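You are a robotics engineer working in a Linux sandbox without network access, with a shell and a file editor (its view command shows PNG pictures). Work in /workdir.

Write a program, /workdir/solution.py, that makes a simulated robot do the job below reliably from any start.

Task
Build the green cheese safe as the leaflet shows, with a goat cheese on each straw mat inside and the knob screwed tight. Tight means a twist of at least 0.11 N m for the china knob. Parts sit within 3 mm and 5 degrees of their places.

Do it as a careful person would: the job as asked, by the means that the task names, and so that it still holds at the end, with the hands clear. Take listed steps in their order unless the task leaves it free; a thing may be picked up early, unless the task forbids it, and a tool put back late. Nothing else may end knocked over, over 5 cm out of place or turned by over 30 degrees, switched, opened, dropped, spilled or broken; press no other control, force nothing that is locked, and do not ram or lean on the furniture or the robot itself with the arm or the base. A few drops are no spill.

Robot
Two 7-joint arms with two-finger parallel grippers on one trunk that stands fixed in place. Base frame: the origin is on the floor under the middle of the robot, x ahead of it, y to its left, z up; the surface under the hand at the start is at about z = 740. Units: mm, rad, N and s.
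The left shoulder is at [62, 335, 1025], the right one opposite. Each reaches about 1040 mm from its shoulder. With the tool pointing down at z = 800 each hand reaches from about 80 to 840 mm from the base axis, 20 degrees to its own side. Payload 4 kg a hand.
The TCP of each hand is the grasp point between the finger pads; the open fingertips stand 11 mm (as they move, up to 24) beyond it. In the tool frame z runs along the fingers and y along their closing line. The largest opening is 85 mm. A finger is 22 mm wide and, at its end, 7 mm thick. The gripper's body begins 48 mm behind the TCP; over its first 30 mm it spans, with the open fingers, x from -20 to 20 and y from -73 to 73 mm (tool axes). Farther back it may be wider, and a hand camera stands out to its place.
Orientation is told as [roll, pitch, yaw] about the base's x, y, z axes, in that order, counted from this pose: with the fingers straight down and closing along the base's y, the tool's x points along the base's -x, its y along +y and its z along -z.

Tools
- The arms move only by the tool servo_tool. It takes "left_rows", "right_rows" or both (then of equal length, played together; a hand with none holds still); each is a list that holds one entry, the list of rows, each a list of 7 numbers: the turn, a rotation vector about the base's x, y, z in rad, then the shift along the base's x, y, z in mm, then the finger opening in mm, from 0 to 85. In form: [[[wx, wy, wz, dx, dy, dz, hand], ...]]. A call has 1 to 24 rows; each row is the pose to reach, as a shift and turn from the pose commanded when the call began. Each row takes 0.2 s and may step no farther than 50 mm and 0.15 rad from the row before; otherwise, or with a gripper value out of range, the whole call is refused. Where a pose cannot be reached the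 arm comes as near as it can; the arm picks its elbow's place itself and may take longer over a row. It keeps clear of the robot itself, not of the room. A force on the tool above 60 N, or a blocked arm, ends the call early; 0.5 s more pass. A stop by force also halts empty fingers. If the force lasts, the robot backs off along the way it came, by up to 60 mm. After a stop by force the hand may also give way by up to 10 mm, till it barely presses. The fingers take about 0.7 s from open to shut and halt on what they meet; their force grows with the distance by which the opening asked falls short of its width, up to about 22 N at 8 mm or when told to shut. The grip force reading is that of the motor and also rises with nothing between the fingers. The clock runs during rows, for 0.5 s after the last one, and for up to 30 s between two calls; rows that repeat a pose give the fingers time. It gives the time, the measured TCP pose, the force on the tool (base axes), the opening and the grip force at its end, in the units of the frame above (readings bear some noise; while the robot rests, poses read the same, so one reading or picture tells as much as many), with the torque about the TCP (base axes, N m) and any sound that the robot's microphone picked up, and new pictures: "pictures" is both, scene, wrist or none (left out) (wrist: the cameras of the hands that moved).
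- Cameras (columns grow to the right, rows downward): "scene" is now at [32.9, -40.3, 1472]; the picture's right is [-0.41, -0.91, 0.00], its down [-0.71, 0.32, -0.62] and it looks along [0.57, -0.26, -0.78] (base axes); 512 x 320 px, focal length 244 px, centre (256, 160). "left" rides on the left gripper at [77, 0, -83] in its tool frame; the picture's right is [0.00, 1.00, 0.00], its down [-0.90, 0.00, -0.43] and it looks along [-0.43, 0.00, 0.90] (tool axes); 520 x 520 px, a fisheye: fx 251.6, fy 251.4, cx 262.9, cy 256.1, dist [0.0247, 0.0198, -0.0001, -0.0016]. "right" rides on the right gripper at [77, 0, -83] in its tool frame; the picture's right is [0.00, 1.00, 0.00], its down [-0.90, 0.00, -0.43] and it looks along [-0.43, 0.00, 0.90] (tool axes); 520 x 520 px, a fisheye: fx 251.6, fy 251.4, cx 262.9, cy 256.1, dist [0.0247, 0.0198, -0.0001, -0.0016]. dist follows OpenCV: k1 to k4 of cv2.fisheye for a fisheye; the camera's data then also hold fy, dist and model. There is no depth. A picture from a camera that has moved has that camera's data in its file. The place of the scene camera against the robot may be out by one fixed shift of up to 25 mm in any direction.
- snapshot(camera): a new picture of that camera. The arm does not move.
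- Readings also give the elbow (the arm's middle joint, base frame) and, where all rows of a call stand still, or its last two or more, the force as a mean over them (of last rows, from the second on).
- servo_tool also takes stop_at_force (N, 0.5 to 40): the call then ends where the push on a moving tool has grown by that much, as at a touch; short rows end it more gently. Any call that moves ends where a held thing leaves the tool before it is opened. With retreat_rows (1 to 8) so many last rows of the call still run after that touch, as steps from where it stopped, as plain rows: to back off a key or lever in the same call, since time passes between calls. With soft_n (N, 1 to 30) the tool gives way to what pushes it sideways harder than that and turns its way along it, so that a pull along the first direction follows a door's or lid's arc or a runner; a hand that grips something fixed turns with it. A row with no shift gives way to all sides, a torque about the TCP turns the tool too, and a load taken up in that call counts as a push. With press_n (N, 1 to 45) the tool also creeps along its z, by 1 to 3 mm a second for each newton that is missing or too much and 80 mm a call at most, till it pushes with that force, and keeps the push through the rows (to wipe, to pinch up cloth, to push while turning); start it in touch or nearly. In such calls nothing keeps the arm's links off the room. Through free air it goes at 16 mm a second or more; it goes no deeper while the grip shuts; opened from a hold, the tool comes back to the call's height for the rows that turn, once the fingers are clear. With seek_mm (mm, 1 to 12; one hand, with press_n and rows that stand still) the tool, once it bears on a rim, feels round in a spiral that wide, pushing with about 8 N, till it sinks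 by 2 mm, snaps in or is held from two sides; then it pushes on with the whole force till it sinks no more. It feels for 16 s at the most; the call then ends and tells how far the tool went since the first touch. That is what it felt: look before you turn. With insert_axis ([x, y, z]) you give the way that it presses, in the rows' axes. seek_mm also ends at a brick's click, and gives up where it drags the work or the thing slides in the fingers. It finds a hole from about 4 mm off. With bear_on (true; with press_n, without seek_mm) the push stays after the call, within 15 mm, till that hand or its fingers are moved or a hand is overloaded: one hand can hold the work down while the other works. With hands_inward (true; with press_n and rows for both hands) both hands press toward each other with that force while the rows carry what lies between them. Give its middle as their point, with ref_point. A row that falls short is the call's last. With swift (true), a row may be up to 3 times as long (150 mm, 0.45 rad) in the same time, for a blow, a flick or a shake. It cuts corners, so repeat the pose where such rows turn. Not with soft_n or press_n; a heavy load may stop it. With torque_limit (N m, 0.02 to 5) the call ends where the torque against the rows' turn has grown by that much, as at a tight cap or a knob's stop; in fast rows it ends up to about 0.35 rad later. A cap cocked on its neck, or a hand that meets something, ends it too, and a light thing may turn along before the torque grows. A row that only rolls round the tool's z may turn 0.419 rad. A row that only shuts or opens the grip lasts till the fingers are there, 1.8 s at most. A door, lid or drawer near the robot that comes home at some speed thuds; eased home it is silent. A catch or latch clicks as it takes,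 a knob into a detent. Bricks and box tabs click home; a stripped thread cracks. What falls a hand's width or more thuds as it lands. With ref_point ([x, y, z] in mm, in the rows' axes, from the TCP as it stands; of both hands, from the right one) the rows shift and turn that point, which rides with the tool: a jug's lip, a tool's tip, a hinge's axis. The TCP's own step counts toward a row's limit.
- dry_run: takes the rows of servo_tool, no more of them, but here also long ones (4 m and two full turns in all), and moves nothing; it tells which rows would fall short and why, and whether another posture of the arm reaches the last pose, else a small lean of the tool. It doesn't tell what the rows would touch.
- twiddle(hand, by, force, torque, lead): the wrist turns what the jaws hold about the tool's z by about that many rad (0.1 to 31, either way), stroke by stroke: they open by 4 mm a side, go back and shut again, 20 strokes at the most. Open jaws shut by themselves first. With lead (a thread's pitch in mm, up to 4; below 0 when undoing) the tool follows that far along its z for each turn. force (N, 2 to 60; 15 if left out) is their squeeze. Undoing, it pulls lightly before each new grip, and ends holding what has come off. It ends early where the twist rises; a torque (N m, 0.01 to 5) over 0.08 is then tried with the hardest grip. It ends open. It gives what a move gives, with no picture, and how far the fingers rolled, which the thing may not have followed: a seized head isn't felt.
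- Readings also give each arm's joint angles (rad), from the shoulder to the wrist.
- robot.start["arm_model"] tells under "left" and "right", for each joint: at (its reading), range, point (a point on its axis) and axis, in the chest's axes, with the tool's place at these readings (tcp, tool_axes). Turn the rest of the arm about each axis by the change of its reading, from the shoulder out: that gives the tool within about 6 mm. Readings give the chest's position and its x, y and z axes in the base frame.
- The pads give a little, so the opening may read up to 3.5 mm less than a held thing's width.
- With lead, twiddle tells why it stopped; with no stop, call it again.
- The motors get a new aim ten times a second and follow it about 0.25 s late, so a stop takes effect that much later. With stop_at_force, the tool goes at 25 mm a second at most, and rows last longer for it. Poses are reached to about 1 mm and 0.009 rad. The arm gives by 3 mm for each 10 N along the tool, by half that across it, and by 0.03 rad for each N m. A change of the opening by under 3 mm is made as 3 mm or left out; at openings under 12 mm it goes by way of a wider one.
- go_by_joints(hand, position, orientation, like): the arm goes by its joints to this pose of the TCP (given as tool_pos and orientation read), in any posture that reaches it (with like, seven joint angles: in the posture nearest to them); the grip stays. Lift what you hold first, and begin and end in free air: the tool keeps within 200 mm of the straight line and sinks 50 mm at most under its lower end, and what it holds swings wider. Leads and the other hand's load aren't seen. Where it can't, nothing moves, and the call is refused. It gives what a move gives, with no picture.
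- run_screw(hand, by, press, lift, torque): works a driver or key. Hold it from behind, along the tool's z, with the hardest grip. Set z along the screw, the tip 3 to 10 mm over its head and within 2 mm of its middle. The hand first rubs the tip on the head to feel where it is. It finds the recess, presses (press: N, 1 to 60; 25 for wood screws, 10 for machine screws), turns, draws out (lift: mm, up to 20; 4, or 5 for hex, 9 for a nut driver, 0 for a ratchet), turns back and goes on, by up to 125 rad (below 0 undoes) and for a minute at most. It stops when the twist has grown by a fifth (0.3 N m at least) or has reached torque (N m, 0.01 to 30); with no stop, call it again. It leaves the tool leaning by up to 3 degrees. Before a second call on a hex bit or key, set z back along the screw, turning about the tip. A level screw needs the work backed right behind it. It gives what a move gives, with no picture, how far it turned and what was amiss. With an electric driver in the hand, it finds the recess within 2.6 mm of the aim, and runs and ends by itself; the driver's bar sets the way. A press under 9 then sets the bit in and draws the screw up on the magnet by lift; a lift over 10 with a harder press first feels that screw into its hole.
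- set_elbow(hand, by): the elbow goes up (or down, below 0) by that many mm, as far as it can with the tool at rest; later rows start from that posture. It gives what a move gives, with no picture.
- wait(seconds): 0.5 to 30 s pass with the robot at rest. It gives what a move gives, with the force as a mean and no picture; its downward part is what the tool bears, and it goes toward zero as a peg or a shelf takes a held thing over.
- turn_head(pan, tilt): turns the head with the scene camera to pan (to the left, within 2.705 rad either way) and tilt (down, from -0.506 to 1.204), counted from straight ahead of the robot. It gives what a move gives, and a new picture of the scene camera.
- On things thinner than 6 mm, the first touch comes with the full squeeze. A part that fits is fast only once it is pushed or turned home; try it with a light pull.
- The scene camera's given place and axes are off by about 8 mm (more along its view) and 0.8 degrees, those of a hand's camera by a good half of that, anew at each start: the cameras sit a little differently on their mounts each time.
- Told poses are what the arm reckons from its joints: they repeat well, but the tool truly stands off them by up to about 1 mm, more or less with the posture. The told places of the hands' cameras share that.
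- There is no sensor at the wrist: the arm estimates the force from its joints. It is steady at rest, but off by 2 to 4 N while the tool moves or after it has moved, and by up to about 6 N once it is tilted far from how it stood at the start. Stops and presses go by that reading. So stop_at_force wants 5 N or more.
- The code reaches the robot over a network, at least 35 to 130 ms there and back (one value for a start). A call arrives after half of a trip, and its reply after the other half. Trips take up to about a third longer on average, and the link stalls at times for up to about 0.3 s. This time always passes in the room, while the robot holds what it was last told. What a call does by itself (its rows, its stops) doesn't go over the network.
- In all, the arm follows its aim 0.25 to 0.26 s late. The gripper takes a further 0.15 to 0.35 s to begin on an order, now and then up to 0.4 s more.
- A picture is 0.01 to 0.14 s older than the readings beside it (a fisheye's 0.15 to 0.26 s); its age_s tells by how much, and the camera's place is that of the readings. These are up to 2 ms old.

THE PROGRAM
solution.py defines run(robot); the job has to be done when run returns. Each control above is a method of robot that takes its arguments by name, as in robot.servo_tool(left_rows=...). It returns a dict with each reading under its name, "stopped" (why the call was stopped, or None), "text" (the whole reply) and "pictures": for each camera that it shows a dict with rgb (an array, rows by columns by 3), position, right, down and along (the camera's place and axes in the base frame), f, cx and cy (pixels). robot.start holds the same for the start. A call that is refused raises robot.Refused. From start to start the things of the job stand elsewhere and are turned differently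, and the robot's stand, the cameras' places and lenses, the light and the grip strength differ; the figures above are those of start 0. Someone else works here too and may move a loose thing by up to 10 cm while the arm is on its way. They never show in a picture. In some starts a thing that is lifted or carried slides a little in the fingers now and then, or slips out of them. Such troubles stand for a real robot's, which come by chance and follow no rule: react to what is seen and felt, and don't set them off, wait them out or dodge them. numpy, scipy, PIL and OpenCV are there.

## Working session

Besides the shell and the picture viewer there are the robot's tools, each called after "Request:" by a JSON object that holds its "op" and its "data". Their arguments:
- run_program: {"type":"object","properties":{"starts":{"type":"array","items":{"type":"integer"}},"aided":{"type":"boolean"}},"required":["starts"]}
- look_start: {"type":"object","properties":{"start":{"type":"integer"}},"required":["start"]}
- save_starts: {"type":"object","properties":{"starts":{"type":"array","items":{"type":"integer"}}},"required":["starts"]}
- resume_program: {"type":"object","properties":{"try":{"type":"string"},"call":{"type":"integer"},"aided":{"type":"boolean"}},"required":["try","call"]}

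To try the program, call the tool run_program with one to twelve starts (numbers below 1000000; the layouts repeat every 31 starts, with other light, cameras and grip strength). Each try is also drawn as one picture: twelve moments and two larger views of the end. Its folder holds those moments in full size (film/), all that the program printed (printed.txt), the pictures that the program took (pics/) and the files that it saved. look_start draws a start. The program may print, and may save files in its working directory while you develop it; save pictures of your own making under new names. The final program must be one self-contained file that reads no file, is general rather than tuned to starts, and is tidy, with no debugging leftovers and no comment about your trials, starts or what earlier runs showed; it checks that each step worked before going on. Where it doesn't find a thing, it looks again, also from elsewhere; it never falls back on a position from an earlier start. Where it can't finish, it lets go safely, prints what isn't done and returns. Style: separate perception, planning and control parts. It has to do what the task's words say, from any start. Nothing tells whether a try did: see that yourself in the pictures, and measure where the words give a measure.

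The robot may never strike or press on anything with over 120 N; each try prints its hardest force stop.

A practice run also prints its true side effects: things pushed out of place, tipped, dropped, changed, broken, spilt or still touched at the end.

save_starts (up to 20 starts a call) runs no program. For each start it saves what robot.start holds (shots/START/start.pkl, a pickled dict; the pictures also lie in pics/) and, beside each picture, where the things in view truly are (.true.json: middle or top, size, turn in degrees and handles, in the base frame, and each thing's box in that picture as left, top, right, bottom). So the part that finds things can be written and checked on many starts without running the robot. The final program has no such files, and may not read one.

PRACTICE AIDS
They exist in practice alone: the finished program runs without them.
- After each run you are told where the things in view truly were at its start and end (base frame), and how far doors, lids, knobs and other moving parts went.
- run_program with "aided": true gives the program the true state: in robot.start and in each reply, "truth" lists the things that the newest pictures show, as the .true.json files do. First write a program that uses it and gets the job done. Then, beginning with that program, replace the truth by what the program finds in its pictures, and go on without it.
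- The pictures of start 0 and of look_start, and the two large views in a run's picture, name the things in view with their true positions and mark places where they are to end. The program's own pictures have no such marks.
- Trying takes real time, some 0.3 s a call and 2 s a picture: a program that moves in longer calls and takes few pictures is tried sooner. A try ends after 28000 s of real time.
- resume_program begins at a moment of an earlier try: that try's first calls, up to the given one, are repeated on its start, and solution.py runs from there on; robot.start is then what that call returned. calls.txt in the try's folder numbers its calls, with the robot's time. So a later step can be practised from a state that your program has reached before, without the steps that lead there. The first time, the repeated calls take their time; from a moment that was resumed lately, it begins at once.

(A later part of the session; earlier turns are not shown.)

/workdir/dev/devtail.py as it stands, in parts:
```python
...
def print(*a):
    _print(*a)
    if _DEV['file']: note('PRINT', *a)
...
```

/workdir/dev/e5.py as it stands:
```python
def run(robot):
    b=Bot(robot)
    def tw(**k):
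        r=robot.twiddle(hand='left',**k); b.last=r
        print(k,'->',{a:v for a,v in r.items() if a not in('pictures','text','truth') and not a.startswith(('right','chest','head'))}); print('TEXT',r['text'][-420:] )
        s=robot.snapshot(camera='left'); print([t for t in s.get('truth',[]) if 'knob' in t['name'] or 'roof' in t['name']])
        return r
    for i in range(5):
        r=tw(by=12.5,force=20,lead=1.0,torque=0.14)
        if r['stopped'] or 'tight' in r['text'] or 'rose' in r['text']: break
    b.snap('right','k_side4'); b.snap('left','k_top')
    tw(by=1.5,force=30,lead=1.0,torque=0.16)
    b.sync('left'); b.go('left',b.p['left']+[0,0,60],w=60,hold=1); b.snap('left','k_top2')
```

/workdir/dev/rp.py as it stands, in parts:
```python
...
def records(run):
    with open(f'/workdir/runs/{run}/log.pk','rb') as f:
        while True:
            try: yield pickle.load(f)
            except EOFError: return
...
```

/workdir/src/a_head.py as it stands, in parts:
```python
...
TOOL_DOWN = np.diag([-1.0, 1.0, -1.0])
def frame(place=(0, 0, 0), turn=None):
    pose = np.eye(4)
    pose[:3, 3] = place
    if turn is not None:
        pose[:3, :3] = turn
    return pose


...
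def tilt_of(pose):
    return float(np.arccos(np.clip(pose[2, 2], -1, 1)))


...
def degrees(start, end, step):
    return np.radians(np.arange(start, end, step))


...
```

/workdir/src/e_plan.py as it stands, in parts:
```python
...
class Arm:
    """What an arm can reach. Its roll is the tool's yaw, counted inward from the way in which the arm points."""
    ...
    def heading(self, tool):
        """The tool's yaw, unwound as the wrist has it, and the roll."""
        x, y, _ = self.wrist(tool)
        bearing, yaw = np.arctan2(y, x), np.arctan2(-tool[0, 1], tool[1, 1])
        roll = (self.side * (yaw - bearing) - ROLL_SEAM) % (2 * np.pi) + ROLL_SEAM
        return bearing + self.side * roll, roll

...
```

```bash
cd /workdir/dev; python3 - <<'E'
from rp import records
import numpy as np
r=next(records('011_start70'))[2]
for h in ('left','right'):
    m=r['arm_model'][h]; J=m['joints'] if 'joints' in m else m
    print(h,[(j['at'],j['range']) for j in J] if isinstance(J,list) else m)
print({k:v for k,v in m.items() if k!='joints'})
from pv import *
rows=[]
for run in('011_start62','011_start76','011_start95'):
  for i,(n,a,r) in enumerate(records(run)):
    if isinstance(r,str) or n!='servo_tool': continue
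    for h,s in(('left',1),('right',-1)):
        k=h+" joints allow a turn about the tool's z of"
        if k in r:
            tool=frame(r[h+'_tool_pos'],Rotation.from_euler('xyz',r[h+'_orientation']).as_matrix()@TOOL_DOWN)
            rows.append((h[0],round(Arm(s).heading(tool)[1],2),r[h+'_joint angles'][6],r[h+'_joint angles'][2],r[h+'_joint angles'][4],r[k],round(np.degrees(np.pi-tilt_of(tool)))))
rows.sort()
for x in rows[::max(1,len(rows)//22)]+rows[-2:]: print(x)
E
grep -n -i "roll\|5\.1" e5.py e6.py reach.py | head
```

```text
left {'at': [-0.24068, 0.39811, -0.61593, 1.57865, 0.23946, 1.2425, 2.72586], 'range': [[-3.05433, 3.05433], [-2.19911, 2.19911], [-3.05433, 3.05433], [0.03491, 2.53073], [-3.05433, 3.05433], [-2.04204, 2.04204], [-3.05433, 3.05433]], 'point': [[60.0, 330.0, -128.4], [58.7, 335.2, 0.0], [136.4, 360.8, 193.9], [213.6, 374.4, 389.3], [391.9, 288.9, 323.3], [483.5, 248.2, 289.0], [483.3, 248.2, 121.5]], 'axis': [[0.0, 0.0, -1.0], [-0.2383, 0.9712, 0.0], [0.3765, 0.0924, 0.9218], [0.3226, 0.9197, -0.2239], [0.8655, -0.3824, -0.3236], [0.4043, 0.9146, 0.0004], [-0.001, 0.0009, -1.0]], 'slides': [False, False, False, False, False, False, False], 'tcp': [483.1, 248.3, -20.5], 'tool_axes': [[-1.0, 0.0004, 0.001], [0.0004, 1.0, 0.0009], [-0.001, 0.0009, -1.0]]}
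right {'at': [-0.51592, 0.57718, -1.04615, 1.41494, 0.49707, 1.43065, 2.61677], 'range': [[-3.05433, 3.05433], [-2.19911, 2.19911], [-3.05433, 3.05433], [0.03491, 2.53073], [-3.05433, 3.05433], [-2.04204, 2.04204], [-3.05433, 3.05433]], 'point': [[60.0, -330.0, -128.4], [57.4, -334.7, 0.0], [154.1, -396.8, 176.3], [251.5, -448.4, 355.6], [427.4, -339.7, 329.5], [518.1, -286.8, 314.7], [517.9, -286.7, 147.2]], 'axis': [[0.0, 0.0, 1.0], [0.4933, 0.8699, 0.0], [-0.4746, 0.2692, -0.838], [-0.3839, 0.7935, 0.4722], [-0.8561, -0.4974, 0.1399], [-0.5024, 0.8647, 0.0001], [0.0002, 0.0001, 1.0]], 'slides': [False, False, False, False, False, False, False], 'tcp': [517.9, -286.7, 5.2], 'tool_axes': [[-1.0, -0.0014, 0.0002], [-0.0014, 1.0, -0.0001], [-0.0002, -0.0001, -1.0]]}
{'at': [-0.51592, 0.57718, -1.04615, 1.41494, 0.49707, 1.43065, 2.61677], 'range': [[-3.05433, 3.05433], [-2.19911, 2.19911], [-3.05433, 3.05433], [0.03491, 2.53073], [-3.05433, 3.05433], [-2.04204, 2.04204], [-3.05433, 3.05433]], 'point': [[60.0, -330.0, -128.4], [57.4, -334.7, 0.0], [154.1, -396.8, 176.3], [251.5, -448.4, 355.6], [427.4, -339.7, 329.5], [518.1, -286.8, 314.7], [517.9, -286.7, 147.2]], 'axis': [[0.0, 0.0, 1.0], [0.4933, 0.8699, 0.0], [-0.4746, 0.2692, -0.838], [-0.3839, 0.7935, 0.4722], [-0.8561, -0.4974, 0.1399], [-0.5024, 0.8647, 0.0001], [0.0002, 0.0001, 1.0]], 'slides': [False, False, False, False, False, False, False], 'tcp': [517.9, -286.7, 5.2], 'tool_axes': [[-1.0, -0.0014, 0.0002], [-0.0014, 1.0, -0.0001], [-0.0002, -0.0001, -1.0]]}
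('l', np.float64(0.1), 2.946, -0.483, 0.093, [0.175, -6.109], 1)
('l', np.float64(0.16), 2.724, -0.702, 0.288, [1.047, -6.283], 0)
('l', np.float64(0.27), 2.522, -0.641, 0.471, [1.047, -6.283], 17)
('l', np.float64(0.51), 2.286, -0.091, 0.485, [1.047, -6.283], 24)
('l', np.float64(2.72), 0.398, -0.161, 0.07, [2.793, -3.665], 12)
('r', np.float64(0.02), 2.592, -1.04, 0.883, [6.283, -0.524], 1)
('r', np.float64(0.03), 2.702, -0.848, 0.794, [6.283, -0.349], 7)
('r', np.float64(0.12), 2.836, -0.787, 0.19, [6.109, -1.222], 0)
('r', np.float64(0.22), 2.419, -0.942, 0.742, [6.283, -0.873], 0)
('r', np.float64(0.29), 2.372, -0.92, 0.728, [6.283, -0.873], 0)
('r', np.float64(0.42), 2.238, -1.093, 0.682, [5.934, -1.047], 0)
('r', np.float64(0.76), 2.211, -0.752, 0.726, [5.411, -0.873], 1)
('r', np.float64(0.8), 1.955, -0.801, 0.695, [5.76, -1.222], 0)
('r', np.float64(0.94), 1.857, -0.749, 0.379, [6.283, -1.92], 0)
('r', np.float64(1.29), 1.677, -0.333, 0.284, [5.411, -1.745], 0)
('r', np.float64(1.38), 1.609, -0.321, 0.241, [5.411, -1.745], 0)
('r', np.float64(1.48), 1.487, -0.358, 0.267, [5.236, -1.92], 0)
('r', np.float64(1.55), 1.206, -0.67, 0.578, [5.236, -2.094], 0)
('r', np.float64(1.74), 1.232, -0.384, 0.293, [4.887, -2.094], 0)
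('r', np.float64(2.37), 0.553, -0.51, 0.443, [4.014, -2.793], 0)
('r', np.float64(2.72), 0.333, -0.468, 0.391, [3.491, -2.793], 7)
('r', np.float64(3.21), -0.216, -0.264, 0.215, [3.665, -3.84], 0)
('r', np.float64(3.72), -0.555, 0.044, -0.014, [3.142, -4.363], 1)
('r', np.float64(5.06), -2.016, -0.108, 0.208, [1.92, -5.585], 7)
('r', np.float64(5.06), -2.002, -0.096, 0.185, [1.92, -5.585], 7)
```

```bash
cd /workdir; ls; wc -l src/*.py; cat src/a_head.py src/b_kit.py
```

```text
dev
lay.py
pics
runs
shots
solution.py
src
start0
v
  119 src/a_head.py
  125 src/b_kit.py
  271 src/c_view.py
  307 src/d_find.py
  280 src/e_plan.py
  352 src/f_ctrl.py
  110 src/g_job.py
 1564 total
"""Builds the cheese safe: cheeses on the mats, posts, panels, roof, knob screwed tight.

Parts of this file: geometry, the kit, perception, planning, control, the job.
Units are mm, rad and N; poses are 4x4 matrices in the robot's base frame.
"""
import functools
import itertools
from collections import namedtuple

import cv2
import numpy as np
from scipy.spatial import ConvexHull
from scipy.spatial.transform import Rotation, Slerp


# =====================================================================================
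# Geometry
# =====================================================================================

UP = np.array([0.0, 0.0, 1.0])
QUARTER = np.pi / 2
TOOL_DOWN = np.diag([-1.0, 1.0, -1.0])


def frame(place=(0, 0, 0), turn=None):
    pose = np.eye(4)
    pose[:3, 3] = place
    if turn is not None:
        pose[:3, :3] = turn
    return pose


def spin(vector):
    return Rotation.from_rotvec(np.asarray(vector, float)).as_matrix()


def flat(x, y, z=0.0, yaw=0.0):
    """A level pose."""
    return frame((x, y, z), spin(yaw * UP))


def turned(yaw):
    return flat(0, 0, 0, yaw)


def twist(six):
    """The pose given by a shift and a rotation vector."""
    return frame(six[:3], spin(six[3:]))


def inverse(pose):
    return frame(-pose[:3, :3].T @ pose[:3, 3], pose[:3, :3].T)


def carry(pose, points):
    return np.asarray(points, float) @ pose[:3, :3].T + pose[:3, 3]


def shifted(pose, by):
    return frame(pose[:3, 3] + by, pose[:3, :3])


def raised(pose, by):
    return shifted(pose, by * UP)


def levelled(pose, z):
    return flat(*pose[:2, 3], z, yaw_of(pose))


def tool_pose(x, y, z, yaw=0.0, lean=0.0):
    """A tool that points down, but for a lean about the fingers' closing line."""
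    return frame((x, y, z), spin(yaw * UP) @ spin((0, -lean, 0)) @ TOOL_DOWN)


def wrap(angle, period=2 * np.pi):
    return (angle + period / 2) % period - period / 2


def yaw_of(pose):
    return float(np.arctan2(pose[1, 0], pose[0, 0]))


def tilt_of(pose):
    return float(np.arccos(np.clip(pose[2, 2], -1, 1)))


def turn_between(start, end):
    return Rotation.from_matrix(end[:3, :3] @ start[:3, :3].T).as_rotvec()


def distance(one, other):
    """The distance of two poses as seen from above."""
    return float(np.linalg.norm(one[:2, 3] - other[:2, 3]))


def unit(vectors):
    return vectors / (np.linalg.norm(vectors, axis=-1, keepdims=True) + 1e-12)


def degrees(start, end, step):
    return np.radians(np.arange(start, end, step))


def slab(*levels):
    """Corners of stacked rectangles, each given as (height, half length, half width)."""
    return np.array([(i * a, j * b, z) for z, a, b in levels for i in (-1, 1) for j in (-1, 1)], float)


def ring(radius, z, sides=24):
    angles = np.arange(sides) * 2 * np.pi / sides
    return np.column_stack([radius * np.cos(angles), radius * np.sin(angles), np.full(sides, float(z))])


def lathe(*levels):
    """Corners of a round body, given as (height, radius) pairs."""
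    return np.vstack([ring(radius, z) for z, radius in levels])


# =====================================================================================
# The kit: sizes and outlines of its parts
# =====================================================================================

TABLE = 740.0
FLOOR_HEIGHT = 28.0
PLATE_HALF = 88.0
POST_OFFSET = 68.0
POST_BODY = 100.0
TENON = 14.0
PANEL_HEIGHT = 99.0
HOLDER_HEIGHT, RACK_SEAT = 20.0, 5.0
ROOF_PLATE, BOSS_TOP, STUD_TOP = 12.0, 45.0, 57.0
CORNERS = [(i * POST_OFFSET, j * POST_OFFSET) for i, j in ((-1, -1), (1, -1), (1, 1), (-1, 1))]

# How lightness, green against red, and blue against green rise on leaving a part's outline.
GREEN = (0.0, -1.0, 0.0)
WOOD = (0.0, 0.0, 1.0)
WHITE = (0.0, -0.3, -1.0)
PALE = (-0.4, -1.0, 0.0)
DARK = (0.5, 0.0, 0.0)
UNSEEN = (0.0, 0.0, 0.0)

# An edge is cut into runs: middle, half span, the two faces' normals, outward side, cue, sharpness.
MIDDLE, SPAN, FACE_A, FACE_B, OUTWARD, CUE = (slice(k, k + 3) for k in range(0, 18, 3))
SHARP = 18
RUN_LENGTH = 7.0


def edge_runs(start, end, face_a, face_b, outward, cue, sharp):
    count = max(1, int(round(np.linalg.norm(end - start) / RUN_LENGTH)))
    step = (end - start) / count
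    return [np.r_[start + step * (k + 0.5), step * 0.35, face_a, face_b, outward, cue, sharp] for k in range(count)]


class Shape:
    """Convex solids, and the edges by which they and their markings show in a picture."""

    def __init__(self, runs=(), solids=()):
        self.runs = np.array(runs, float).reshape(-1, SHARP + 1)
        self.solids = list(solids)

    @classmethod
    def solid(cls, corners, cue, creases=False):
        hull = ConvexHull(corners)
        planes, runs = hull.equations, []
        for one, others in enumerate(hull.neighbors):
            for other in others:
                a, b = planes[one, :3], planes[other, :3]
                if other > one and a @ b < 0.9999 and any(cue):
                    ends = hull.points[np.intersect1d(hull.simplices[one], hull.simplices[other])]
                    runs += edge_runs(*ends, a, b, unit(a + b), cue, creases and a @ b < 0.8)
        return cls(runs, [(np.unique(planes.round(5) + 0.0, axis=0), hull.points[hull.vertices])])

    @classmethod
    def marking(cls, outline, cue):
        """A level figure whose corners run anticlockwise."""
        runs = []
        for start, end in zip(outline, np.roll(outline, -1, axis=0)):
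            runs += edge_runs(start, end, UP, -UP, unit(np.cross(end - start, UP)), cue, False)
        return cls(runs)

    def __add__(self, other):
        return Shape(np.vstack([self.runs, other.runs]), self.solids + other.solids)

    def at(self, pose):
        turn, runs = pose[:3, :3], self.runs.copy()
        runs[:, MIDDLE] = carry(pose, runs[:, MIDDLE])
        for part in (SPAN, FACE_A, FACE_B, OUTWARD):
            runs[:, part] = runs[:, part] @ turn.T
        return Shape(runs, [(planes @ inverse(pose), carry(pose, corners)) for planes, corners in self.solids])

    def uncued(self):
        """The same shape, to be known by any contrast along its edges."""
        runs = self.runs.copy()
        runs[:, CUE] = 0
        return Shape(runs, self.solids)

    def unseen(self):
        """The same bodies as a mere hindrance to the view."""
        return Shape((), self.solids)


def square_hole(x, y, z, half):
    return Shape.marking(np.array([(x + i * half, y + j * half, z)
                                   for i, j in ((-1, -1), (1, -1), (1, 1), (-1, 1))]), DARK)


def join(shapes):
    return sum(shapes, Shape())


def plate(height, hole):
    return (Shape.solid(slab((0, PLATE_HALF, PLATE_HALF), (height, PLATE_HALF, PLATE_HALF)), GREEN, True)
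            + join(square_hole(x, y, height, hole / 2) for x, y in CORNERS))


# Each thing has its origin in the middle of the face on which it rests. A post's is in its lower
# shoulder, and its grooves face +x and +y. The leaflet's is in its front foot, and it leans toward +x.
FLOOR = plate(FLOOR_HEIGHT, 14.6)
CHEESE = Shape.solid(lathe((0, 20.5), (5, 25), (27, 25), (32, 20.5)), WHITE)
POST = (Shape.solid(slab((0, 13, 13), (POST_BODY, 13, 13)), WOOD, True)
        + Shape.solid(slab((POST_BODY, 7, 7), (POST_BODY + 10, 7, 7), (POST_BODY + TENON, 5, 5)), WOOD)
        + Shape.solid(slab((-TENON, 5, 5), (0, 7, 7)), UNSEEN))
PANEL = Shape.solid(slab((0, 56, 1.7), (4, 59.5, 3), (95, 59.5, 3), (PANEL_HEIGHT, 56, 1.7)), GREEN, True)
ROOF = (plate(ROOF_PLATE, 16.0) + Shape.solid(slab((ROOF_PLATE, 54, 54), (29, 20, 20)), UNSEEN)
        + Shape.solid(lathe((29, 17), (BOSS_TOP, 17)), WOOD)
        + Shape.solid(lathe((BOSS_TOP, 3), (STUD_TOP, 3)), UNSEEN))
KNOB = (Shape.solid(lathe((15, 15), (18, 16.5), (28, 16.5), (34, 11.3)), WHITE)
        + Shape.solid(lathe((0, 11.5), (15, 11.5)), UNSEEN))
HOLDER = Shape.solid(slab((0, 26, 108), (HOLDER_HEIGHT, 26, 108)), PALE, True)
RACK = Shape.solid(slab((0, 72, 80), (24, 72, 80)), PALE, True)
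LEAFLET = Shape.solid(slab((0, 96, 210), (265, 2, 210)) + (96, 0, 0), WHITE)

POST_SLOTS = [flat(0, y, HOLDER_HEIGHT) for y in (-87, -29, 29, 87)]
PANEL_SLOTS = [flat(0, y, RACK_SEAT) for y in (-63, -21, 21, 63)]

# The parts' places on the floor, and the knob's on the roof.
MAT_PLACES = [flat(22 * side, 22 * side, FLOOR_HEIGHT) for side in (-1, 1)]
POST_PLACES = [turned(k * QUARTER) @ flat(-POST_OFFSET, -POST_OFFSET, FLOOR_HEIGHT) for k in range(4)]
PANEL_PLACES = [turned(k * QUARTER) @ flat(0, -POST_OFFSET, FLOOR_HEIGHT) for k in range(4)]
ROOF_PLACE = flat(0, 0, FLOOR_HEIGHT + POST_BODY)
KNOB_PLACE = flat(0, 0, BOSS_TOP)
```

```bash
cd /workdir; cat src/c_view.py src/d_find.py
```

```text
# =====================================================================================
# Perception
# =====================================================================================

CHANNELS = np.array([[1 / 3, 1 / 3, 1 / 3], [-1, 1, 0], [0, -1, 1]], np.float32)
LIGHT, GREENNESS, BLUENESS = range(3)
GAMMA, BLACK_LEVEL = 2.2, 4.0
EDGE_STEP, ANY_CONTRAST = 0.11, (0.4, 0.7, 0.7)
STRAY_COST = 1.5


def finger_length(opening):
    """How far the fingertips stand beyond the TCP; they swing on an arc as they shut."""
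    return float(np.sqrt(57.15 ** 2 - (opening / 2 - 5) ** 2) - 32.4)


def gripper_blocks(opening):
    """The corners of blocks that enclose the palm, the links and the fingers, in the tool frame."""
    inner, tip = opening / 2, finger_length(opening)
    blocks = [slab((-90, 30, 42), (-54, 14, 36))]
    for side in (-1, 1):
        def corners(*levels):
            return np.array([(x, side * y, z) for z, wide, near, far in levels
                             for x in (-wide, wide) for y in (near, far)], float)
        blocks.append(corners((tip, 11, inner, inner + 7.5), (tip - 38, 11, inner, inner + 15)))
        blocks.append(corners((tip - 38, 14, inner + 1, inner + 20), (tip - 48, 19.5, inner + 1, inner + 31),
                              (-70, 19.5, 10, 73)))
    return blocks


class View:
    """One picture from a hand's camera. Its mount is a shared record of that camera's error."""

    def __init__(self, picture, tool, opening, mount):
        axes = np.column_stack([picture["right"], picture["down"], picture["along"]])
        self.told = frame(picture["position"], Rotation.from_matrix(axes).as_matrix())
        self.tool, self.mount = tool, mount
        self.focus = np.array([picture["f"], picture["fy"]])
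        self.centre = np.array([picture["cx"], picture["cy"]])
        self.lens = np.r_[np.asarray(picture["dist"])[::-1], 1.0]
        self.rgb = cv2.GaussianBlur((255 * (picture["rgb"] / 255) ** GAMMA).astype(np.float32), (0, 0), 0.6)
        self.planes = np.log(self.rgb + BLACK_LEVEL) @ CHANNELS.T / GAMMA
        self.opening = opening
        self.clear = self.clear_pixels()

    @property
    def pose(self):
        return self.told @ twist(self.mount)

    def project(self, points, camera=None):
        camera = self.pose if camera is None else camera
        local = (np.asarray(points, float) - camera[:3, 3]) @ camera[:3, :3]
        off_axis = np.hypot(local[..., 0], local[..., 1]) + 1e-9
        angle = np.arctan2(off_axis, local[..., 2])
        scale = angle * np.polyval(self.lens, angle ** 2) / off_axis
        return self.centre + self.focus * local[..., :2] * scale[..., None]

    def clear_pixels(self):
        """Where the picture shows the room, rather than the gripper or the rim of the lens."""
        clear = np.zeros(self.rgb.shape[:2], np.uint8)
        cv2.circle(clear, tuple(int(c) for c in self.centre), int(1.1 * self.focus[0]), 1, -1)
        clear[:3] = clear[-3:] = clear[:, :3] = clear[:, -3:] = 0
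        gripper = np.zeros_like(clear)
        for block in gripper_blocks(self.opening):
            outline = self.project(carry(self.tool, block)).round().astype(np.int32)
            cv2.fillConvexPoly(gripper, cv2.convexHull(outline), 1)
        slack = 5 if self.mount.any() else 29
        return clear & (1 - cv2.dilate(gripper, np.ones((slack, slack), np.uint8)))

    @staticmethod
    def sample(image, pixels, how=cv2.INTER_LINEAR):
        """The image's values at a grid of pixel places."""
        return cv2.remap(image, pixels.astype(np.float32), None, how)

    def shows(self, pixels):
        columns, rows = np.moveaxis(np.clip(pixels.round().astype(int), 0, min(self.clear.shape) - 1), -1, 0)
        return self.clear[rows, columns] > 0

    def colours(self, points, others):
        """The channels' values at points in the room, and which of these the view shows."""
        pixels = self.project(points)
        seen = self.shows(pixels) & ~hidden(points, self.pose[:3, 3], others.solids)
        return self.sample(self.planes, pixels[None])[0], seen


def hidden(points, eye, solids):
    """Which points lie behind one of the solids, as seen from the eye."""
    behind = np.zeros(len(points), bool)
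    rays = points - eye
    for planes, _ in solids:
        outside = planes[:, :3] @ eye + planes[:, 3] + 0.25
        rate = rays @ planes[:, :3].T
        crossing = -outside / np.where(np.abs(rate) < 1e-9, 1e-9, rate)
        enter = np.where(rate < 0, crossing, 0).max(axis=1)
        leave = np.where(rate >= 0, crossing, 1).min(axis=1)
        behind |= enter < np.minimum(leave, 1)
    return behind


def visible_runs(view, shape, pose, others):
    """The runs of a shape that the view should show, and which of them are creases within its outline."""
    eye = carry(inverse(pose), view.pose[:3, 3])
    runs = shape.runs
    sight = unit(eye - runs[:, MIDDLE])
    facing_a, facing_b = (np.sum(sight * runs[:, face], axis=1) for face in (FACE_A, FACE_B))
    crease = (facing_a > 0.15) & (facing_b > 0.15) & (runs[:, SHARP] > 0)
    keep = (facing_a * facing_b < 0) | crease
    runs, crease = runs[keep], crease[keep]
    if len(runs):
        places = carry(pose, runs[:, MIDDLE])
        keep = view.shows(view.project(places)) & ~hidden(runs[:, MIDDLE], eye, shape.solids)
        keep &= ~hidden(places, view.pose[:3, 3], others.solids)
        runs, crease = runs[keep], crease[keep]
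    return runs, crease


def edge_profiles(view, runs, crease, pose, reach):
    """For each run: its pixel, its normal in the picture, and the strength of an edge at offsets along that."""
    camera = inverse(pose) @ view.pose
    middle = view.project(runs[:, MIDDLE], camera)
    span = view.project(runs[:, MIDDLE] + runs[:, SPAN], camera) - middle
    normal = unit(span[:, ::-1] * (1, -1))
    outward = view.project(runs[:, MIDDLE] + runs[:, OUTWARD], camera) - middle
    normal *= np.where(np.sum(outward * normal, axis=1) < 0, -1, 1)[:, None]
    offsets = np.arange(-reach - 1.5, reach + 1.6, 0.5)
    across = middle[:, None] + offsets[:, None] * normal[:, None]
    colours = np.mean([view.sample(view.rgb, across + k * span[:, None]) for k in (-1, -0.5, 0, 0.5, 1)], axis=0)
    level = cv2.blur(colours, (17, 1), borderType=cv2.BORDER_REPLICATE)[:, 2:-2] + BLACK_LEVEL
    step = (colours[:, 4:] - colours[:, :-4]) / level @ CHANNELS.T
    cued = runs[:, CUE].any(axis=1) & ~crease
    strength = np.where(cued[:, None], np.einsum("ntc,nc->nt", step, runs[:, CUE]),
                        np.linalg.norm(step * ANY_CONTRAST, axis=2))
    strength *= view.shows(across[:, 2:-2]) * (np.linalg.norm(span, axis=1) > 0.25)[:, None]
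    return middle, normal, offsets[2:-2], strength


class Match:
    """The edges that one view shows near those of a shape."""

    def __init__(self, view, shape, pose, others, reach):
        self.view = view
        runs, crease = visible_runs(view, shape, pose, others)
        if reach > 3:
            runs, crease = runs[~crease], crease[~crease]
        self.points, self.outline, self.weight = runs[:, MIDDLE], ~crease, np.zeros(len(runs))
        self.pixels = self.normal = np.zeros((len(runs), 2))
        if len(runs):
            middle, self.normal, offsets, strength = edge_profiles(view, runs, crease, pose, reach)
            left, here, right = strength[:, :-2], strength[:, 1:-1], strength[:, 2:]
            peaks = (here >= left) & (here > right) & (here > 0.4 * EDGE_STEP)
            merit = peaks * here * np.exp(-0.5 * (offsets[1:-1] / reach) ** 2)
            best = (np.arange(len(runs)), merit.argmax(axis=1))
            bend = np.minimum(left[best] - 2 * here[best] + right[best], -1e-9)
            found = offsets[1:-1][best[1]] + np.clip(0.25 * (left[best] - right[best]) / bend, -0.25, 0.25)
            self.pixels = middle + found[:, None] * self.normal
            self.weight = peaks[best] * np.minimum(here[best] / EDGE_STEP, 1.0)

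    def misses(self, pose, camera=None):
        """By how many pixels the shape's edges lie off the seen ones."""
        return np.sum((self.view.project(carry(pose, self.points), camera) - self.pixels) * self.normal, axis=1)


def robust_solve(misses, weight, start, spread, scale):
    """Least squares that discounts misses beyond the scale; the unknowns are expected within their spread of 0."""
    values = np.array(start, float)
    for _ in range(4):
        now = misses(values)
        slopes = np.column_stack([(misses(values + 1e-3 * step) - now) / 1e-3 for step in np.diag(spread)])
        trust = weight / (1 + (now / scale) ** 2)
        normal = slopes.T @ (slopes * trust[:, None]) + np.eye(len(values))
        values -= spread * np.linalg.solve(normal, slopes.T @ (trust * now) + values / spread)
    return values, spread * np.sqrt(np.diag(np.linalg.inv(normal)))


class Fit:
    """A shape laid over pictures. `freedom` gives the spread of its shifts and turns about `pivot`."""

    def __init__(self, views, shape, pose, freedom, others=Shape(), reaches=(8, 5, 3, 2), pivot=None, guess=0.0):
        self.views, self.shape, self.others = views, shape, others
        self.free = np.flatnonzero(freedom)
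        self.spread = np.array(freedom, float)[self.free]
        self.pivot = frame(pose[:3, 3]) if pivot is None else pivot
        self.local = inverse(self.pivot) @ pose

        def misses(values):
            there = self.posed(values)
            return np.concatenate([match.misses(there) for match in matches])

        values = self.spread * guess
        for reach in reaches:
            matches = [Match(view, shape, self.posed(values), others, reach) for view in views]
            weight = np.concatenate([match.weight for match in matches])
            values, self.doubt = robust_solve(misses, weight, values, self.spread, 0.3 * reach)
        self.pose, self.change = self.posed(values), values
        outline = np.concatenate([match.outline for match in matches])
        agreement = weight * np.exp(-0.5 * misses(values) ** 2)
        self.count, self.support = int(outline.sum()), float(agreement[outline].sum())
        self.quality = self.support / max(self.count, 1)
        self.merit = agreement.sum() - STRAY_COST * np.log1p(np.sum((values / self.spread) ** 2))

    def posed(self, values):
        six = np.zeros(6)
        six[self.free] = values
        return self.pivot @ twist(six) @ self.local

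    def guesses(self, reach, count):
        """Unlike values, in spreads, at which many edges within the reach would agree with the first view."""
        view, pose = self.views[0], self.posed(0.0)
        runs, crease = visible_runs(view, self.shape, pose, self.others)
        if not len(runs):
            return []
        middle, normal, offsets, strength = edge_profiles(view, runs, crease, pose, reach)
        crests = (strength >= cv2.dilate(strength, np.ones((1, 7)))) * np.minimum(strength / EDGE_STEP, 1.0)
        crests = cv2.filter2D(crests, -1, np.exp(-0.5 * np.linspace(-2, 2, 13) ** 2)[None])
        slopes = [np.sum((view.project(carry(self.posed(step), runs[:, MIDDLE])) - middle) * normal, axis=1)
                  for step in np.diag(self.spread)]
        trials = np.random.default_rng(0).normal(size=(6000, len(slopes))) * 1.3
        shifts = trials @ slopes
        cells = np.clip(np.round(2 * (shifts - offsets[0])).astype(int), 0, len(offsets) - 1)
        votes = np.minimum(crests[np.arange(len(runs)), cells], 1.0).sum(axis=1)
        votes -= STRAY_COST * np.log1p(np.sum(trials ** 2, axis=1))
        found = []
        for _ in range(count):
            found.append(trials[votes.argmax()])
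            votes[np.sqrt(np.mean((shifts - shifts[votes.argmax()]) ** 2, axis=1)) < 2.5] = -np.inf
        return found


def near_fit(view, shape, pose, freedom, others, pivot=None):
    """The best fit in one near view, from the expected pose and from guesses round it."""
    fit = functools.partial(Fit, [view], shape, pose, freedom, others, (3, 2, 2), pivot)
    expected = fit()
    return max([expected] + [fit(guess) for guess in expected.guesses(30, 4)], key=lambda each: each.merit)


ON_TABLE = (20, 20, 0, 0, 0, 0.2)
ROUND_ON_TABLE = (20, 20, 0, 0, 0, 0)
ROUGHLY = (8, 8, 5, 0.015, 0.015, 0.05)


def calibrate(views, things):
    """Finds a camera's error on its mount from its views of things at rest, given as (shape, rough pose)."""
    mount = views[0].mount
    spread = np.r_[4, 4, 7, 0.007, 0.007, 0.007, [20, 20, 0.2] * len(things)]

    def posed(values, index):
        x, y, yaw = values[6 + 3 * index:9 + 3 * index]
        return shifted(things[index][1], (x, y, 0)) @ turned(yaw)

    def misses(values):
        error, poses = twist(values[:6]), [posed(values, index) for index in range(len(things))]
        return np.concatenate([match.misses(poses[index], match.view.told @ error) for index, match in matches])

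    matches = []
    for (index, (shape, pose)), view in itertools.product(enumerate(things), views):
        fit = Fit([view], shape, pose, ROUGHLY, reaches=(14, 9, 5, 3))
        if fit.support > 30 and fit.quality > 0.5:
            matches.append((index, Match(view, shape, fit.pose, Shape(), 2)))
    if len(matches) < 3:
        return False
    values = np.r_[mount, np.zeros(3 * len(things))]
    weight = np.concatenate([match.weight for _, match in matches])
    for scale in (30, 4, 1):
        values, doubt = robust_solve(misses, weight, values, spread, scale)
    mount[:] = values[:6]
    for view in views:
        view.clear = view.clear_pixels()
    note('calibrate', len(matches), values[:6], doubt[:3], np.average(np.abs(misses(values)) < 1.5, weights=weight))  #DEV
    return doubt[:3].max() < 1.5 and np.average(np.abs(misses(values)) < 1.5, weights=weight) > 0.8


SEARCH_CORNER, SEARCH_CELL, SEARCH_SIZE = np.array([300.0, -690.0]), 3.0, (250, 460)
FULL_CONTRAST = 0.15


class Slices:
    """Pictures blended on level planes. What lies at a plane's height shows sharp on it, seen from above."""

    def __init__(self, views):
        self.views, self.planes = views, {}
        self.grid = np.stack(np.indices(SEARCH_SIZE), axis=-1) * SEARCH_CELL + SEARCH_CORNER
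        self.casts = [np.median(image[weight >= 0.3 * weight.max()], axis=0)
                      for image, weight in (self._lay(view, 0.0) for view in views)]

    def _lay(self, view, height):
        points = np.dstack([self.grid, np.full(SEARCH_SIZE, TABLE + height)])
        pixels = view.project(points)
        nearness = 1e5 / np.sum((points - view.pose[:3, 3]) ** 2, axis=2)
        return view.sample(view.planes, pixels), view.sample(view.clear, pixels, cv2.INTER_NEAREST) * nearness

    def at(self, height, gains):
        """How much of a colour shows at a height over the table."""
        if height not in self.planes:
            total, weights = 0.0, 1e-6
            for view, cast in zip(self.views, self.casts):
                image, weight = self._lay(view, height)
                total, weights = total + (image - cast) * weight[..., None], weights + weight[..., None]
            self.planes[height] = cv2.GaussianBlur((total / weights).astype(np.float32), (0, 0), 0.6)
        return self.planes[height] @ np.float32(gains)

    def spots(self, probes, yaws, count):
        """The level poses at which most probes find their contrast, best first, each with its score."""
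        rim = int(max(np.linalg.norm([inside, outside], axis=1).max() for _, _, inside, outside in probes)
                  / SEARCH_CELL) + 1
        images = {key: np.pad(self.at(*key) / FULL_CONTRAST, rim) for key in {probe[:2] for probe in probes}}
        best, best_yaw = np.full(SEARCH_SIZE, -1.0), np.zeros(SEARCH_SIZE)
        for yaw in yaws:
            turn, score = spin(yaw * UP)[:2, :2] / SEARCH_CELL, 0.0
            for height, gains, *places in probes:
                inside, outside = (images[height, gains][i:i + SEARCH_SIZE[0], j:j + SEARCH_SIZE[1]]
                                   for i, j in np.round(places @ turn.T).astype(int) + rim)
                score = score + np.tanh(inside - outside) / len(probes)
            best_yaw[score > best] = yaw
            best = np.maximum(best, score)
        found = []
        for _ in range(count):
            cell = np.unravel_index(best.argmax(), SEARCH_SIZE)
            found.append((flat(*self.grid[cell], TABLE, best_yaw[cell]), float(best[cell])))
            best[np.linalg.norm(self.grid - self.grid[cell], axis=2) < 25] = -1
        return found


# A probe compares two places on a slice: (height, gains of the channels, inside, outside).
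GREENER, REDDER, WHITER, WOODIER = (0, 1, 0), (0, -1, 0), (0.1, 0, 0.7), (0, 0, -1)
DARKER, PALER = (-0.4, 0, 0), (0.3, 0.7, 0)


def round_probes(height, gains, inner, outer, centre=(0, 0), count=12):
    return [(height, gains, centre + inner * way[:2], centre + outer * way[:2]) for way in ring(1, 0, count)]


def side_probes(height, gains, start, end, inner, outer, count):
    """Probes along a straight edge, with the outside on its right."""
    outward = unit(np.subtract(end, start)[::-1] * (1.0, -1.0))
    return [(height, gains, place - inner * outward, place + outer * outward)
            for place in np.linspace(start, end, 2 * count + 1)[1::2]]


def oblong_probes(height, gains, half_x, half_y, count):
    corners = np.array([(-1, -1), (1, -1), (1, 1), (-1, 1)]) * (half_x, half_y)
    return [probe for start, end in zip(corners, np.roll(corners, -1, axis=0))
            for probe in side_probes(height, gains, start, end, 5, 8, count)]


def plate_probes(height):
    return (oblong_probes(height, GREENER, PLATE_HALF, PLATE_HALF, 4)
            + [probe for corner in CORNERS for probe in round_probes(height, DARKER, 3, 13, corner, 4)])


def moved_probes(probes, pose):
    turn, place = pose[:2, :2], pose[:2, 3]
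    return [(round(height + pose[2, 3]), gains, turn @ inside + place, turn @ outside + place)
            for height, gains, inside, outside in probes]


FLOOR_PROBES = plate_probes(FLOOR_HEIGHT)
ROOF_PROBES = plate_probes(ROOF_PLATE) + round_probes(42, REDDER, 8, 34)
CHEESE_PROBES = round_probes(28, WHITER, 18, 34)
KNOB_PROBES = round_probes(28, WHITER, 10, 23)
POST_PROBES = [(height, WOODIER, np.array([0, 6 * side]), np.array([0, 24 * side]))
               for height in (0, 40, 78) for side in (-1, 1)]
PANEL_PROBES = [(93, GREENER, np.array([x, 0]), np.array([x * reach, side])) for x in (-51, -18, 18, 51)
                for reach, side in ((1, -12), (1, 12), (1.4, 0)) if side or abs(x) > 50]
HOLDER_PROBES = [(HOLDER_HEIGHT, PALER, np.array([-20, y]), np.array([-36, y])) for y in np.linspace(-98, 98, 8)]
RACK_PROBES = [(24, PALER, np.array([67 * side, y]), np.array([82 * side, y]))
               for y in (-42, 0, 42) for side in (-1, 1)]
LEAFLET_PROBES = (side_probes(0, WHITER, (0, 210), (0, -210), 6, 7, 24)
                  + [probe for z in (0, 42) for side in (-1, 1) for probe in side_probes(
                      z, WHITER, *[(0.36 * z + x, 210 * side) for x in (30, 5)[::side]], 8, 12, 2)])

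# How each kind of thing is searched for: its probes, and the yaws at which they are tried.
LOOKS = {
    "roof": (ROOF_PROBES, degrees(0, 90, 4)),
    "floor": (FLOOR_PROBES, degrees(0, 90, 4)),
    "rack": (RACK_PROBES, degrees(-180, 180, 4)),
    "holder": (HOLDER_PROBES, degrees(-80, 81, 4)),
    "leaflet": (LEAFLET_PROBES, degrees(-40, 41, 2)),
    "cheese": (CHEESE_PROBES, [0.0]),
    "knob": (KNOB_PROBES, [0.0]),
    "post": (POST_PROBES, degrees(0, 90, 15)),
    "panel": (PANEL_PROBES, degrees(0, 180, 4)),
}
SHAPES = {"roof": ROOF, "floor": FLOOR, "rack": RACK, "holder": HOLDER, "leaflet": LEAFLET,
          "cheese": CHEESE, "knob": KNOB, "post": POST, "panel": PANEL}
ROUND = ("cheese", "knob")
SEEN_WELL = 0.52

# How far a thing may lie off its expected pose in a near view: on the table, and between the fingers.
NEAR, NEAR_ROUND, NEAR_REACHES = (10, 10, 0.7, 0.002, 0.002, 0.1), (10, 10, 0.5, 0, 0, 0), (16, 9, 5, 3, 2)
IN_HAND = {
    "cheese": (2, 0.5, 2, 0, 0.03, 0),
    "post": (2, 0.5, 3, 0.002, 0.04, 0.004),
    "panel": (2, 0.5, 3, 0.002, 0.04, 0.004),
    "roof": (2, 0.5, 2, 0.005, 0.04, 0.04),
    "knob": (2, 0.5, 2, 0, 0.03, 0),
}


def mats_turn(views, floor):
    """The turn of the floor's frame that brings the mats, which are yellower than the floor, to their places."""
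    yellowness = np.zeros(2)
    for view in views:
        patches = [carry(floor @ turned(turn) @ place, lathe((0, 7), (0, 14)))
                   for turn in (0, QUARTER) for place in MAT_PLACES]
        colours, seen = view.colours(np.vstack(patches), Shape())
        if seen.all():
            yellowness -= (colours[:, GREENNESS] + colours[:, BLUENESS]).reshape(2, -1).mean(axis=1)
    return turned(QUARTER * yellowness.argmax())


GROOVE_PROBES = [np.array([(x, y, z) for x, z in line for y in (-8.5, 0, 8.5)], float) for line in (
    [(13.3, z) for z in range(25, 96, 10)], [(x, POST_BODY + 0.3) for x in (9, 10, 11)])]


def grooves_seen(view, post, others):
    """How surely each side of a post is grooved (above 0) or plain: a groove is a dark stripe and a dark notch."""
    grooved = np.zeros(4)
    fit = Fit([view], POST, post, (3, 3, 3, 0.01, 0.01, 0), others, reaches=(4, 3, 2))
    if fit.support < 10:
        return grooved
    others = others + POST.at(fit.pose)
    for side, probes in itertools.product(range(4), GROOVE_PROBES):
        points = carry(fit.pose @ turned(side * QUARTER), probes)
        colours, seen = view.colours(points, others)
        light, seen = colours[:, LIGHT].reshape(-1, 3), seen.reshape(-1, 3).all(axis=1)
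        left, middle, *_, last = view.project(points[[0, 1, -2]])
        (a, b), (c, d) = middle - left, unit(last - middle)
        width = abs(a * d - b * c)
        if width > 2.5 and seen.mean() > 0.4:
            darkness = np.median((light[:, [0, 2]].min(axis=1) - light[:, 1])[seen])
            grooved[side] += width * np.clip(darkness - 0.28, -0.2, 0.2)
    return grooved


def grooves_turn(views, post, others):
    """The turn of a post's frame that points its x and y out of the grooves, and how clearly they show."""
    grooved = sum(grooves_seen(view, post, others) for view in views)
    merits = [grooved @ np.roll((1, 1, -1, -1), side) for side in range(4)]
    return turned(QUARTER * np.argmax(merits)), np.diff(np.sort(merits))[-1]


class Body:
    """Something that stands by itself or is borne by another. `place` is its pose on its bearer, None if unknown."""

    def __init__(self, name, bearer=None, place=None):
        self.name, self.bearer, self.place = name, bearer, place

    @property
    def root(self):
        return self.bearer.root if self.bearer else self

    @property
    def known(self):
        return self.place is not None and self.root.place is not None

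    @property
    def pose(self):
        return self.bearer.pose @ self.place if self.bearer else self.place

    def put(self, pose, bearer=None):
        self.bearer, self.place = bearer, inverse(bearer.pose) @ pose if bearer else pose


class Thing(Body):
    def __init__(self, name, bearer=None, place=None):
        super().__init__(name, bearer, place)
        self.shape, self.built = SHAPES[name], False


class Room:
    """What is known of the things on the table."""

    def __init__(self):
        self.roof, self.floor, self.rack, self.holder, self.leaflet, *self.cheeses, self.knob = self.things = [
            Thing(name) for name in ("roof", "floor", "rack", "holder", "leaflet", "cheese", "cheese", "knob")]
        self.posts = [Thing("post", self.holder, slot) for slot in POST_SLOTS]
        self.panels = [Thing("panel", self.rack, slot) for slot in PANEL_SLOTS]
        self.things += self.posts + self.panels
        self.front = np.inf

    def load(self, thing):
        """The thing and all that it bears, each with its pose in the thing's frame."""
        return [(thing, np.eye(4))] + [(upper, other.place @ place) for other in self.things if other.bearer is thing
                                       for upper, place in self.load(other)]

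    def whole(self, thing):
        return join(part.shape.at(place) for part, place in self.load(thing))

    def around(self, *things):
        """The bodies of everything but these things and their loads."""
        left_out = [part for thing in things for part, _ in self.load(thing)]
        return join(other.shape.at(other.pose).unseen() for other in self.things
                    if other.known and other not in left_out)

    def fit(self, thing, views, pose=None, freedom=None, **options):
        if freedom is None:
            freedom = ROUND_ON_TABLE if thing.name in ROUND else ON_TABLE
        return Fit(views, self.whole(thing), thing.pose if pose is None else pose, freedom,
                   self.around(thing), **options)

    def candidates(self, thing, slices, count):
        """Where the thing could stand on the table without being inside another."""
        probes = [probe for part, place in self.load(thing) for probe in moved_probes(LOOKS[part.name][0], place)]
        taken = [(other.pose, other.shape.solids[0]) for other in self.things
                 if other.known and other.root is other and other is not thing]
        return [pose for pose, _ in slices.spots(probes, LOOKS[thing.name][1], count)
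                if all((planes @ inverse(there) @ (*pose[:2, 3], TABLE + 10, 1)).max() > 12
                       for there, (planes, _) in taken)]

    def search(self, thing, slices):
        thing.place = None
        fits = [self.fit(thing, slices.views, pose) for pose in self.candidates(thing, slices, 8)[:5]]
        best = max(fits, key=lambda fit: fit.support / (fit.count + 10), default=None)
        note("search", thing.name, [(round(f.quality, 2), f.count, *f.pose[:2, 3].round().tolist()) for f in fits])  #DEV
        if best and best.quality > (0.3 if thing is self.leaflet else SEEN_WELL):
            thing.put(best.pose)

    def find_plates(self, views):
        """The roof and the floor as (shape, rough pose), found without trusting the cameras' mounts."""
        slices, plates = Slices(views), []
        for plate in (self.roof, self.floor):
            plate.put(next(iter(self.candidates(plate, slices, 8)), None))
            plates += [(plate.shape, plate.pose)] * plate.known
        return plates

    def update(self, views):
        """Brings all things up to date from views of the whole table; tells which were not found."""
        slices, lost = Slices(views), []
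        for thing in [thing for thing in self.things if not thing.bearer]:
            fit = self.fit(thing, views) if thing.known else None
            note("update", thing.name, fit and (fit.quality, fit.count, fit.change))  #DEV
            if fit and fit.quality > SEEN_WELL:
                thing.put(fit.pose)
            elif not (fit and thing is self.leaflet):
                thing.place = None
                lost.append(thing)
        for thing in lost:
            self.search(thing, slices)
        if self.floor.known and len(self.load(self.floor)) == 1:
            self.floor.place = self.floor.place @ mats_turn(views, self.floor.pose)
        for post in self.posts:
            if post.known and post.bearer is self.holder:
                turn, clearness = grooves_turn(views, post.pose, self.around(post))
                note("grooves", yaw_of(turn), clearness)  #DEV
                post.place = post.place @ turn if clearness > 1 else post.place
        self.front = min([self.front] + [corners[:, 0].min() for _, corners in self.around().solids])
        return [thing for thing in lost if not thing.known]

    def sight(self, thing, view):
        """Brings a thing up to date from one near view; gives its pose as that view has it, or None."""
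        base = thing.root
        fit = self.fit(base, [view], freedom=NEAR_ROUND if base.name in ROUND else NEAR, reaches=NEAR_REACHES)
        note("sight", base.name, fit.quality, fit.count, fit.change, fit.doubt)  #DEV
        if fit.quality < SEEN_WELL or fit.support < 8:
            return None
        seen = fit.pose @ inverse(base.pose) @ thing.pose
        base.put(levelled(fit.pose, TABLE))
        return seen

    def settle(self, thing, view, seen, freedom):
        """Measures where a thing sits on its bearer, given the bearer's pose in the view; tells if it shows."""
        fit = near_fit(view, self.whole(thing).uncued(), seen @ thing.place, freedom, self.around(thing))
        note("settle", thing.name, fit.quality, fit.count, fit.change, fit.doubt)  #DEV
        if fit.quality > SEEN_WELL:
            thing.place = levelled(inverse(seen) @ fit.pose, thing.place[2, 3])
        return fit.quality > SEEN_WELL

    def sight_held(self, thing, view):
        """Measures how a thing lies in the fingers; tells if it shows there."""
        closing = view.tool[:3, 1]
        pivot = frame(view.tool[:3, 3], np.column_stack([unit(np.cross(closing, UP)), closing, UP]))
        shape, others = thing.shape.uncued(), self.around(thing)
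        fit = near_fit(view, shape, thing.pose, IN_HAND[thing.name], others, pivot)
        still = Fit([view], shape, thing.pose, (0.5, 0.5, 0.5, 0, 0, 0), others, (3, 2, 2), pivot)
        note("held", thing.name, fit.quality, fit.count, fit.change, "gain", fit.merit - still.merit, thing)  #DEV
        if fit.quality > 0.6 and fit.merit > still.merit + 0.25 * fit.count:
            note("SLID", thing.name)  #DEV
            thing.put(fit.pose, thing.bearer)
```

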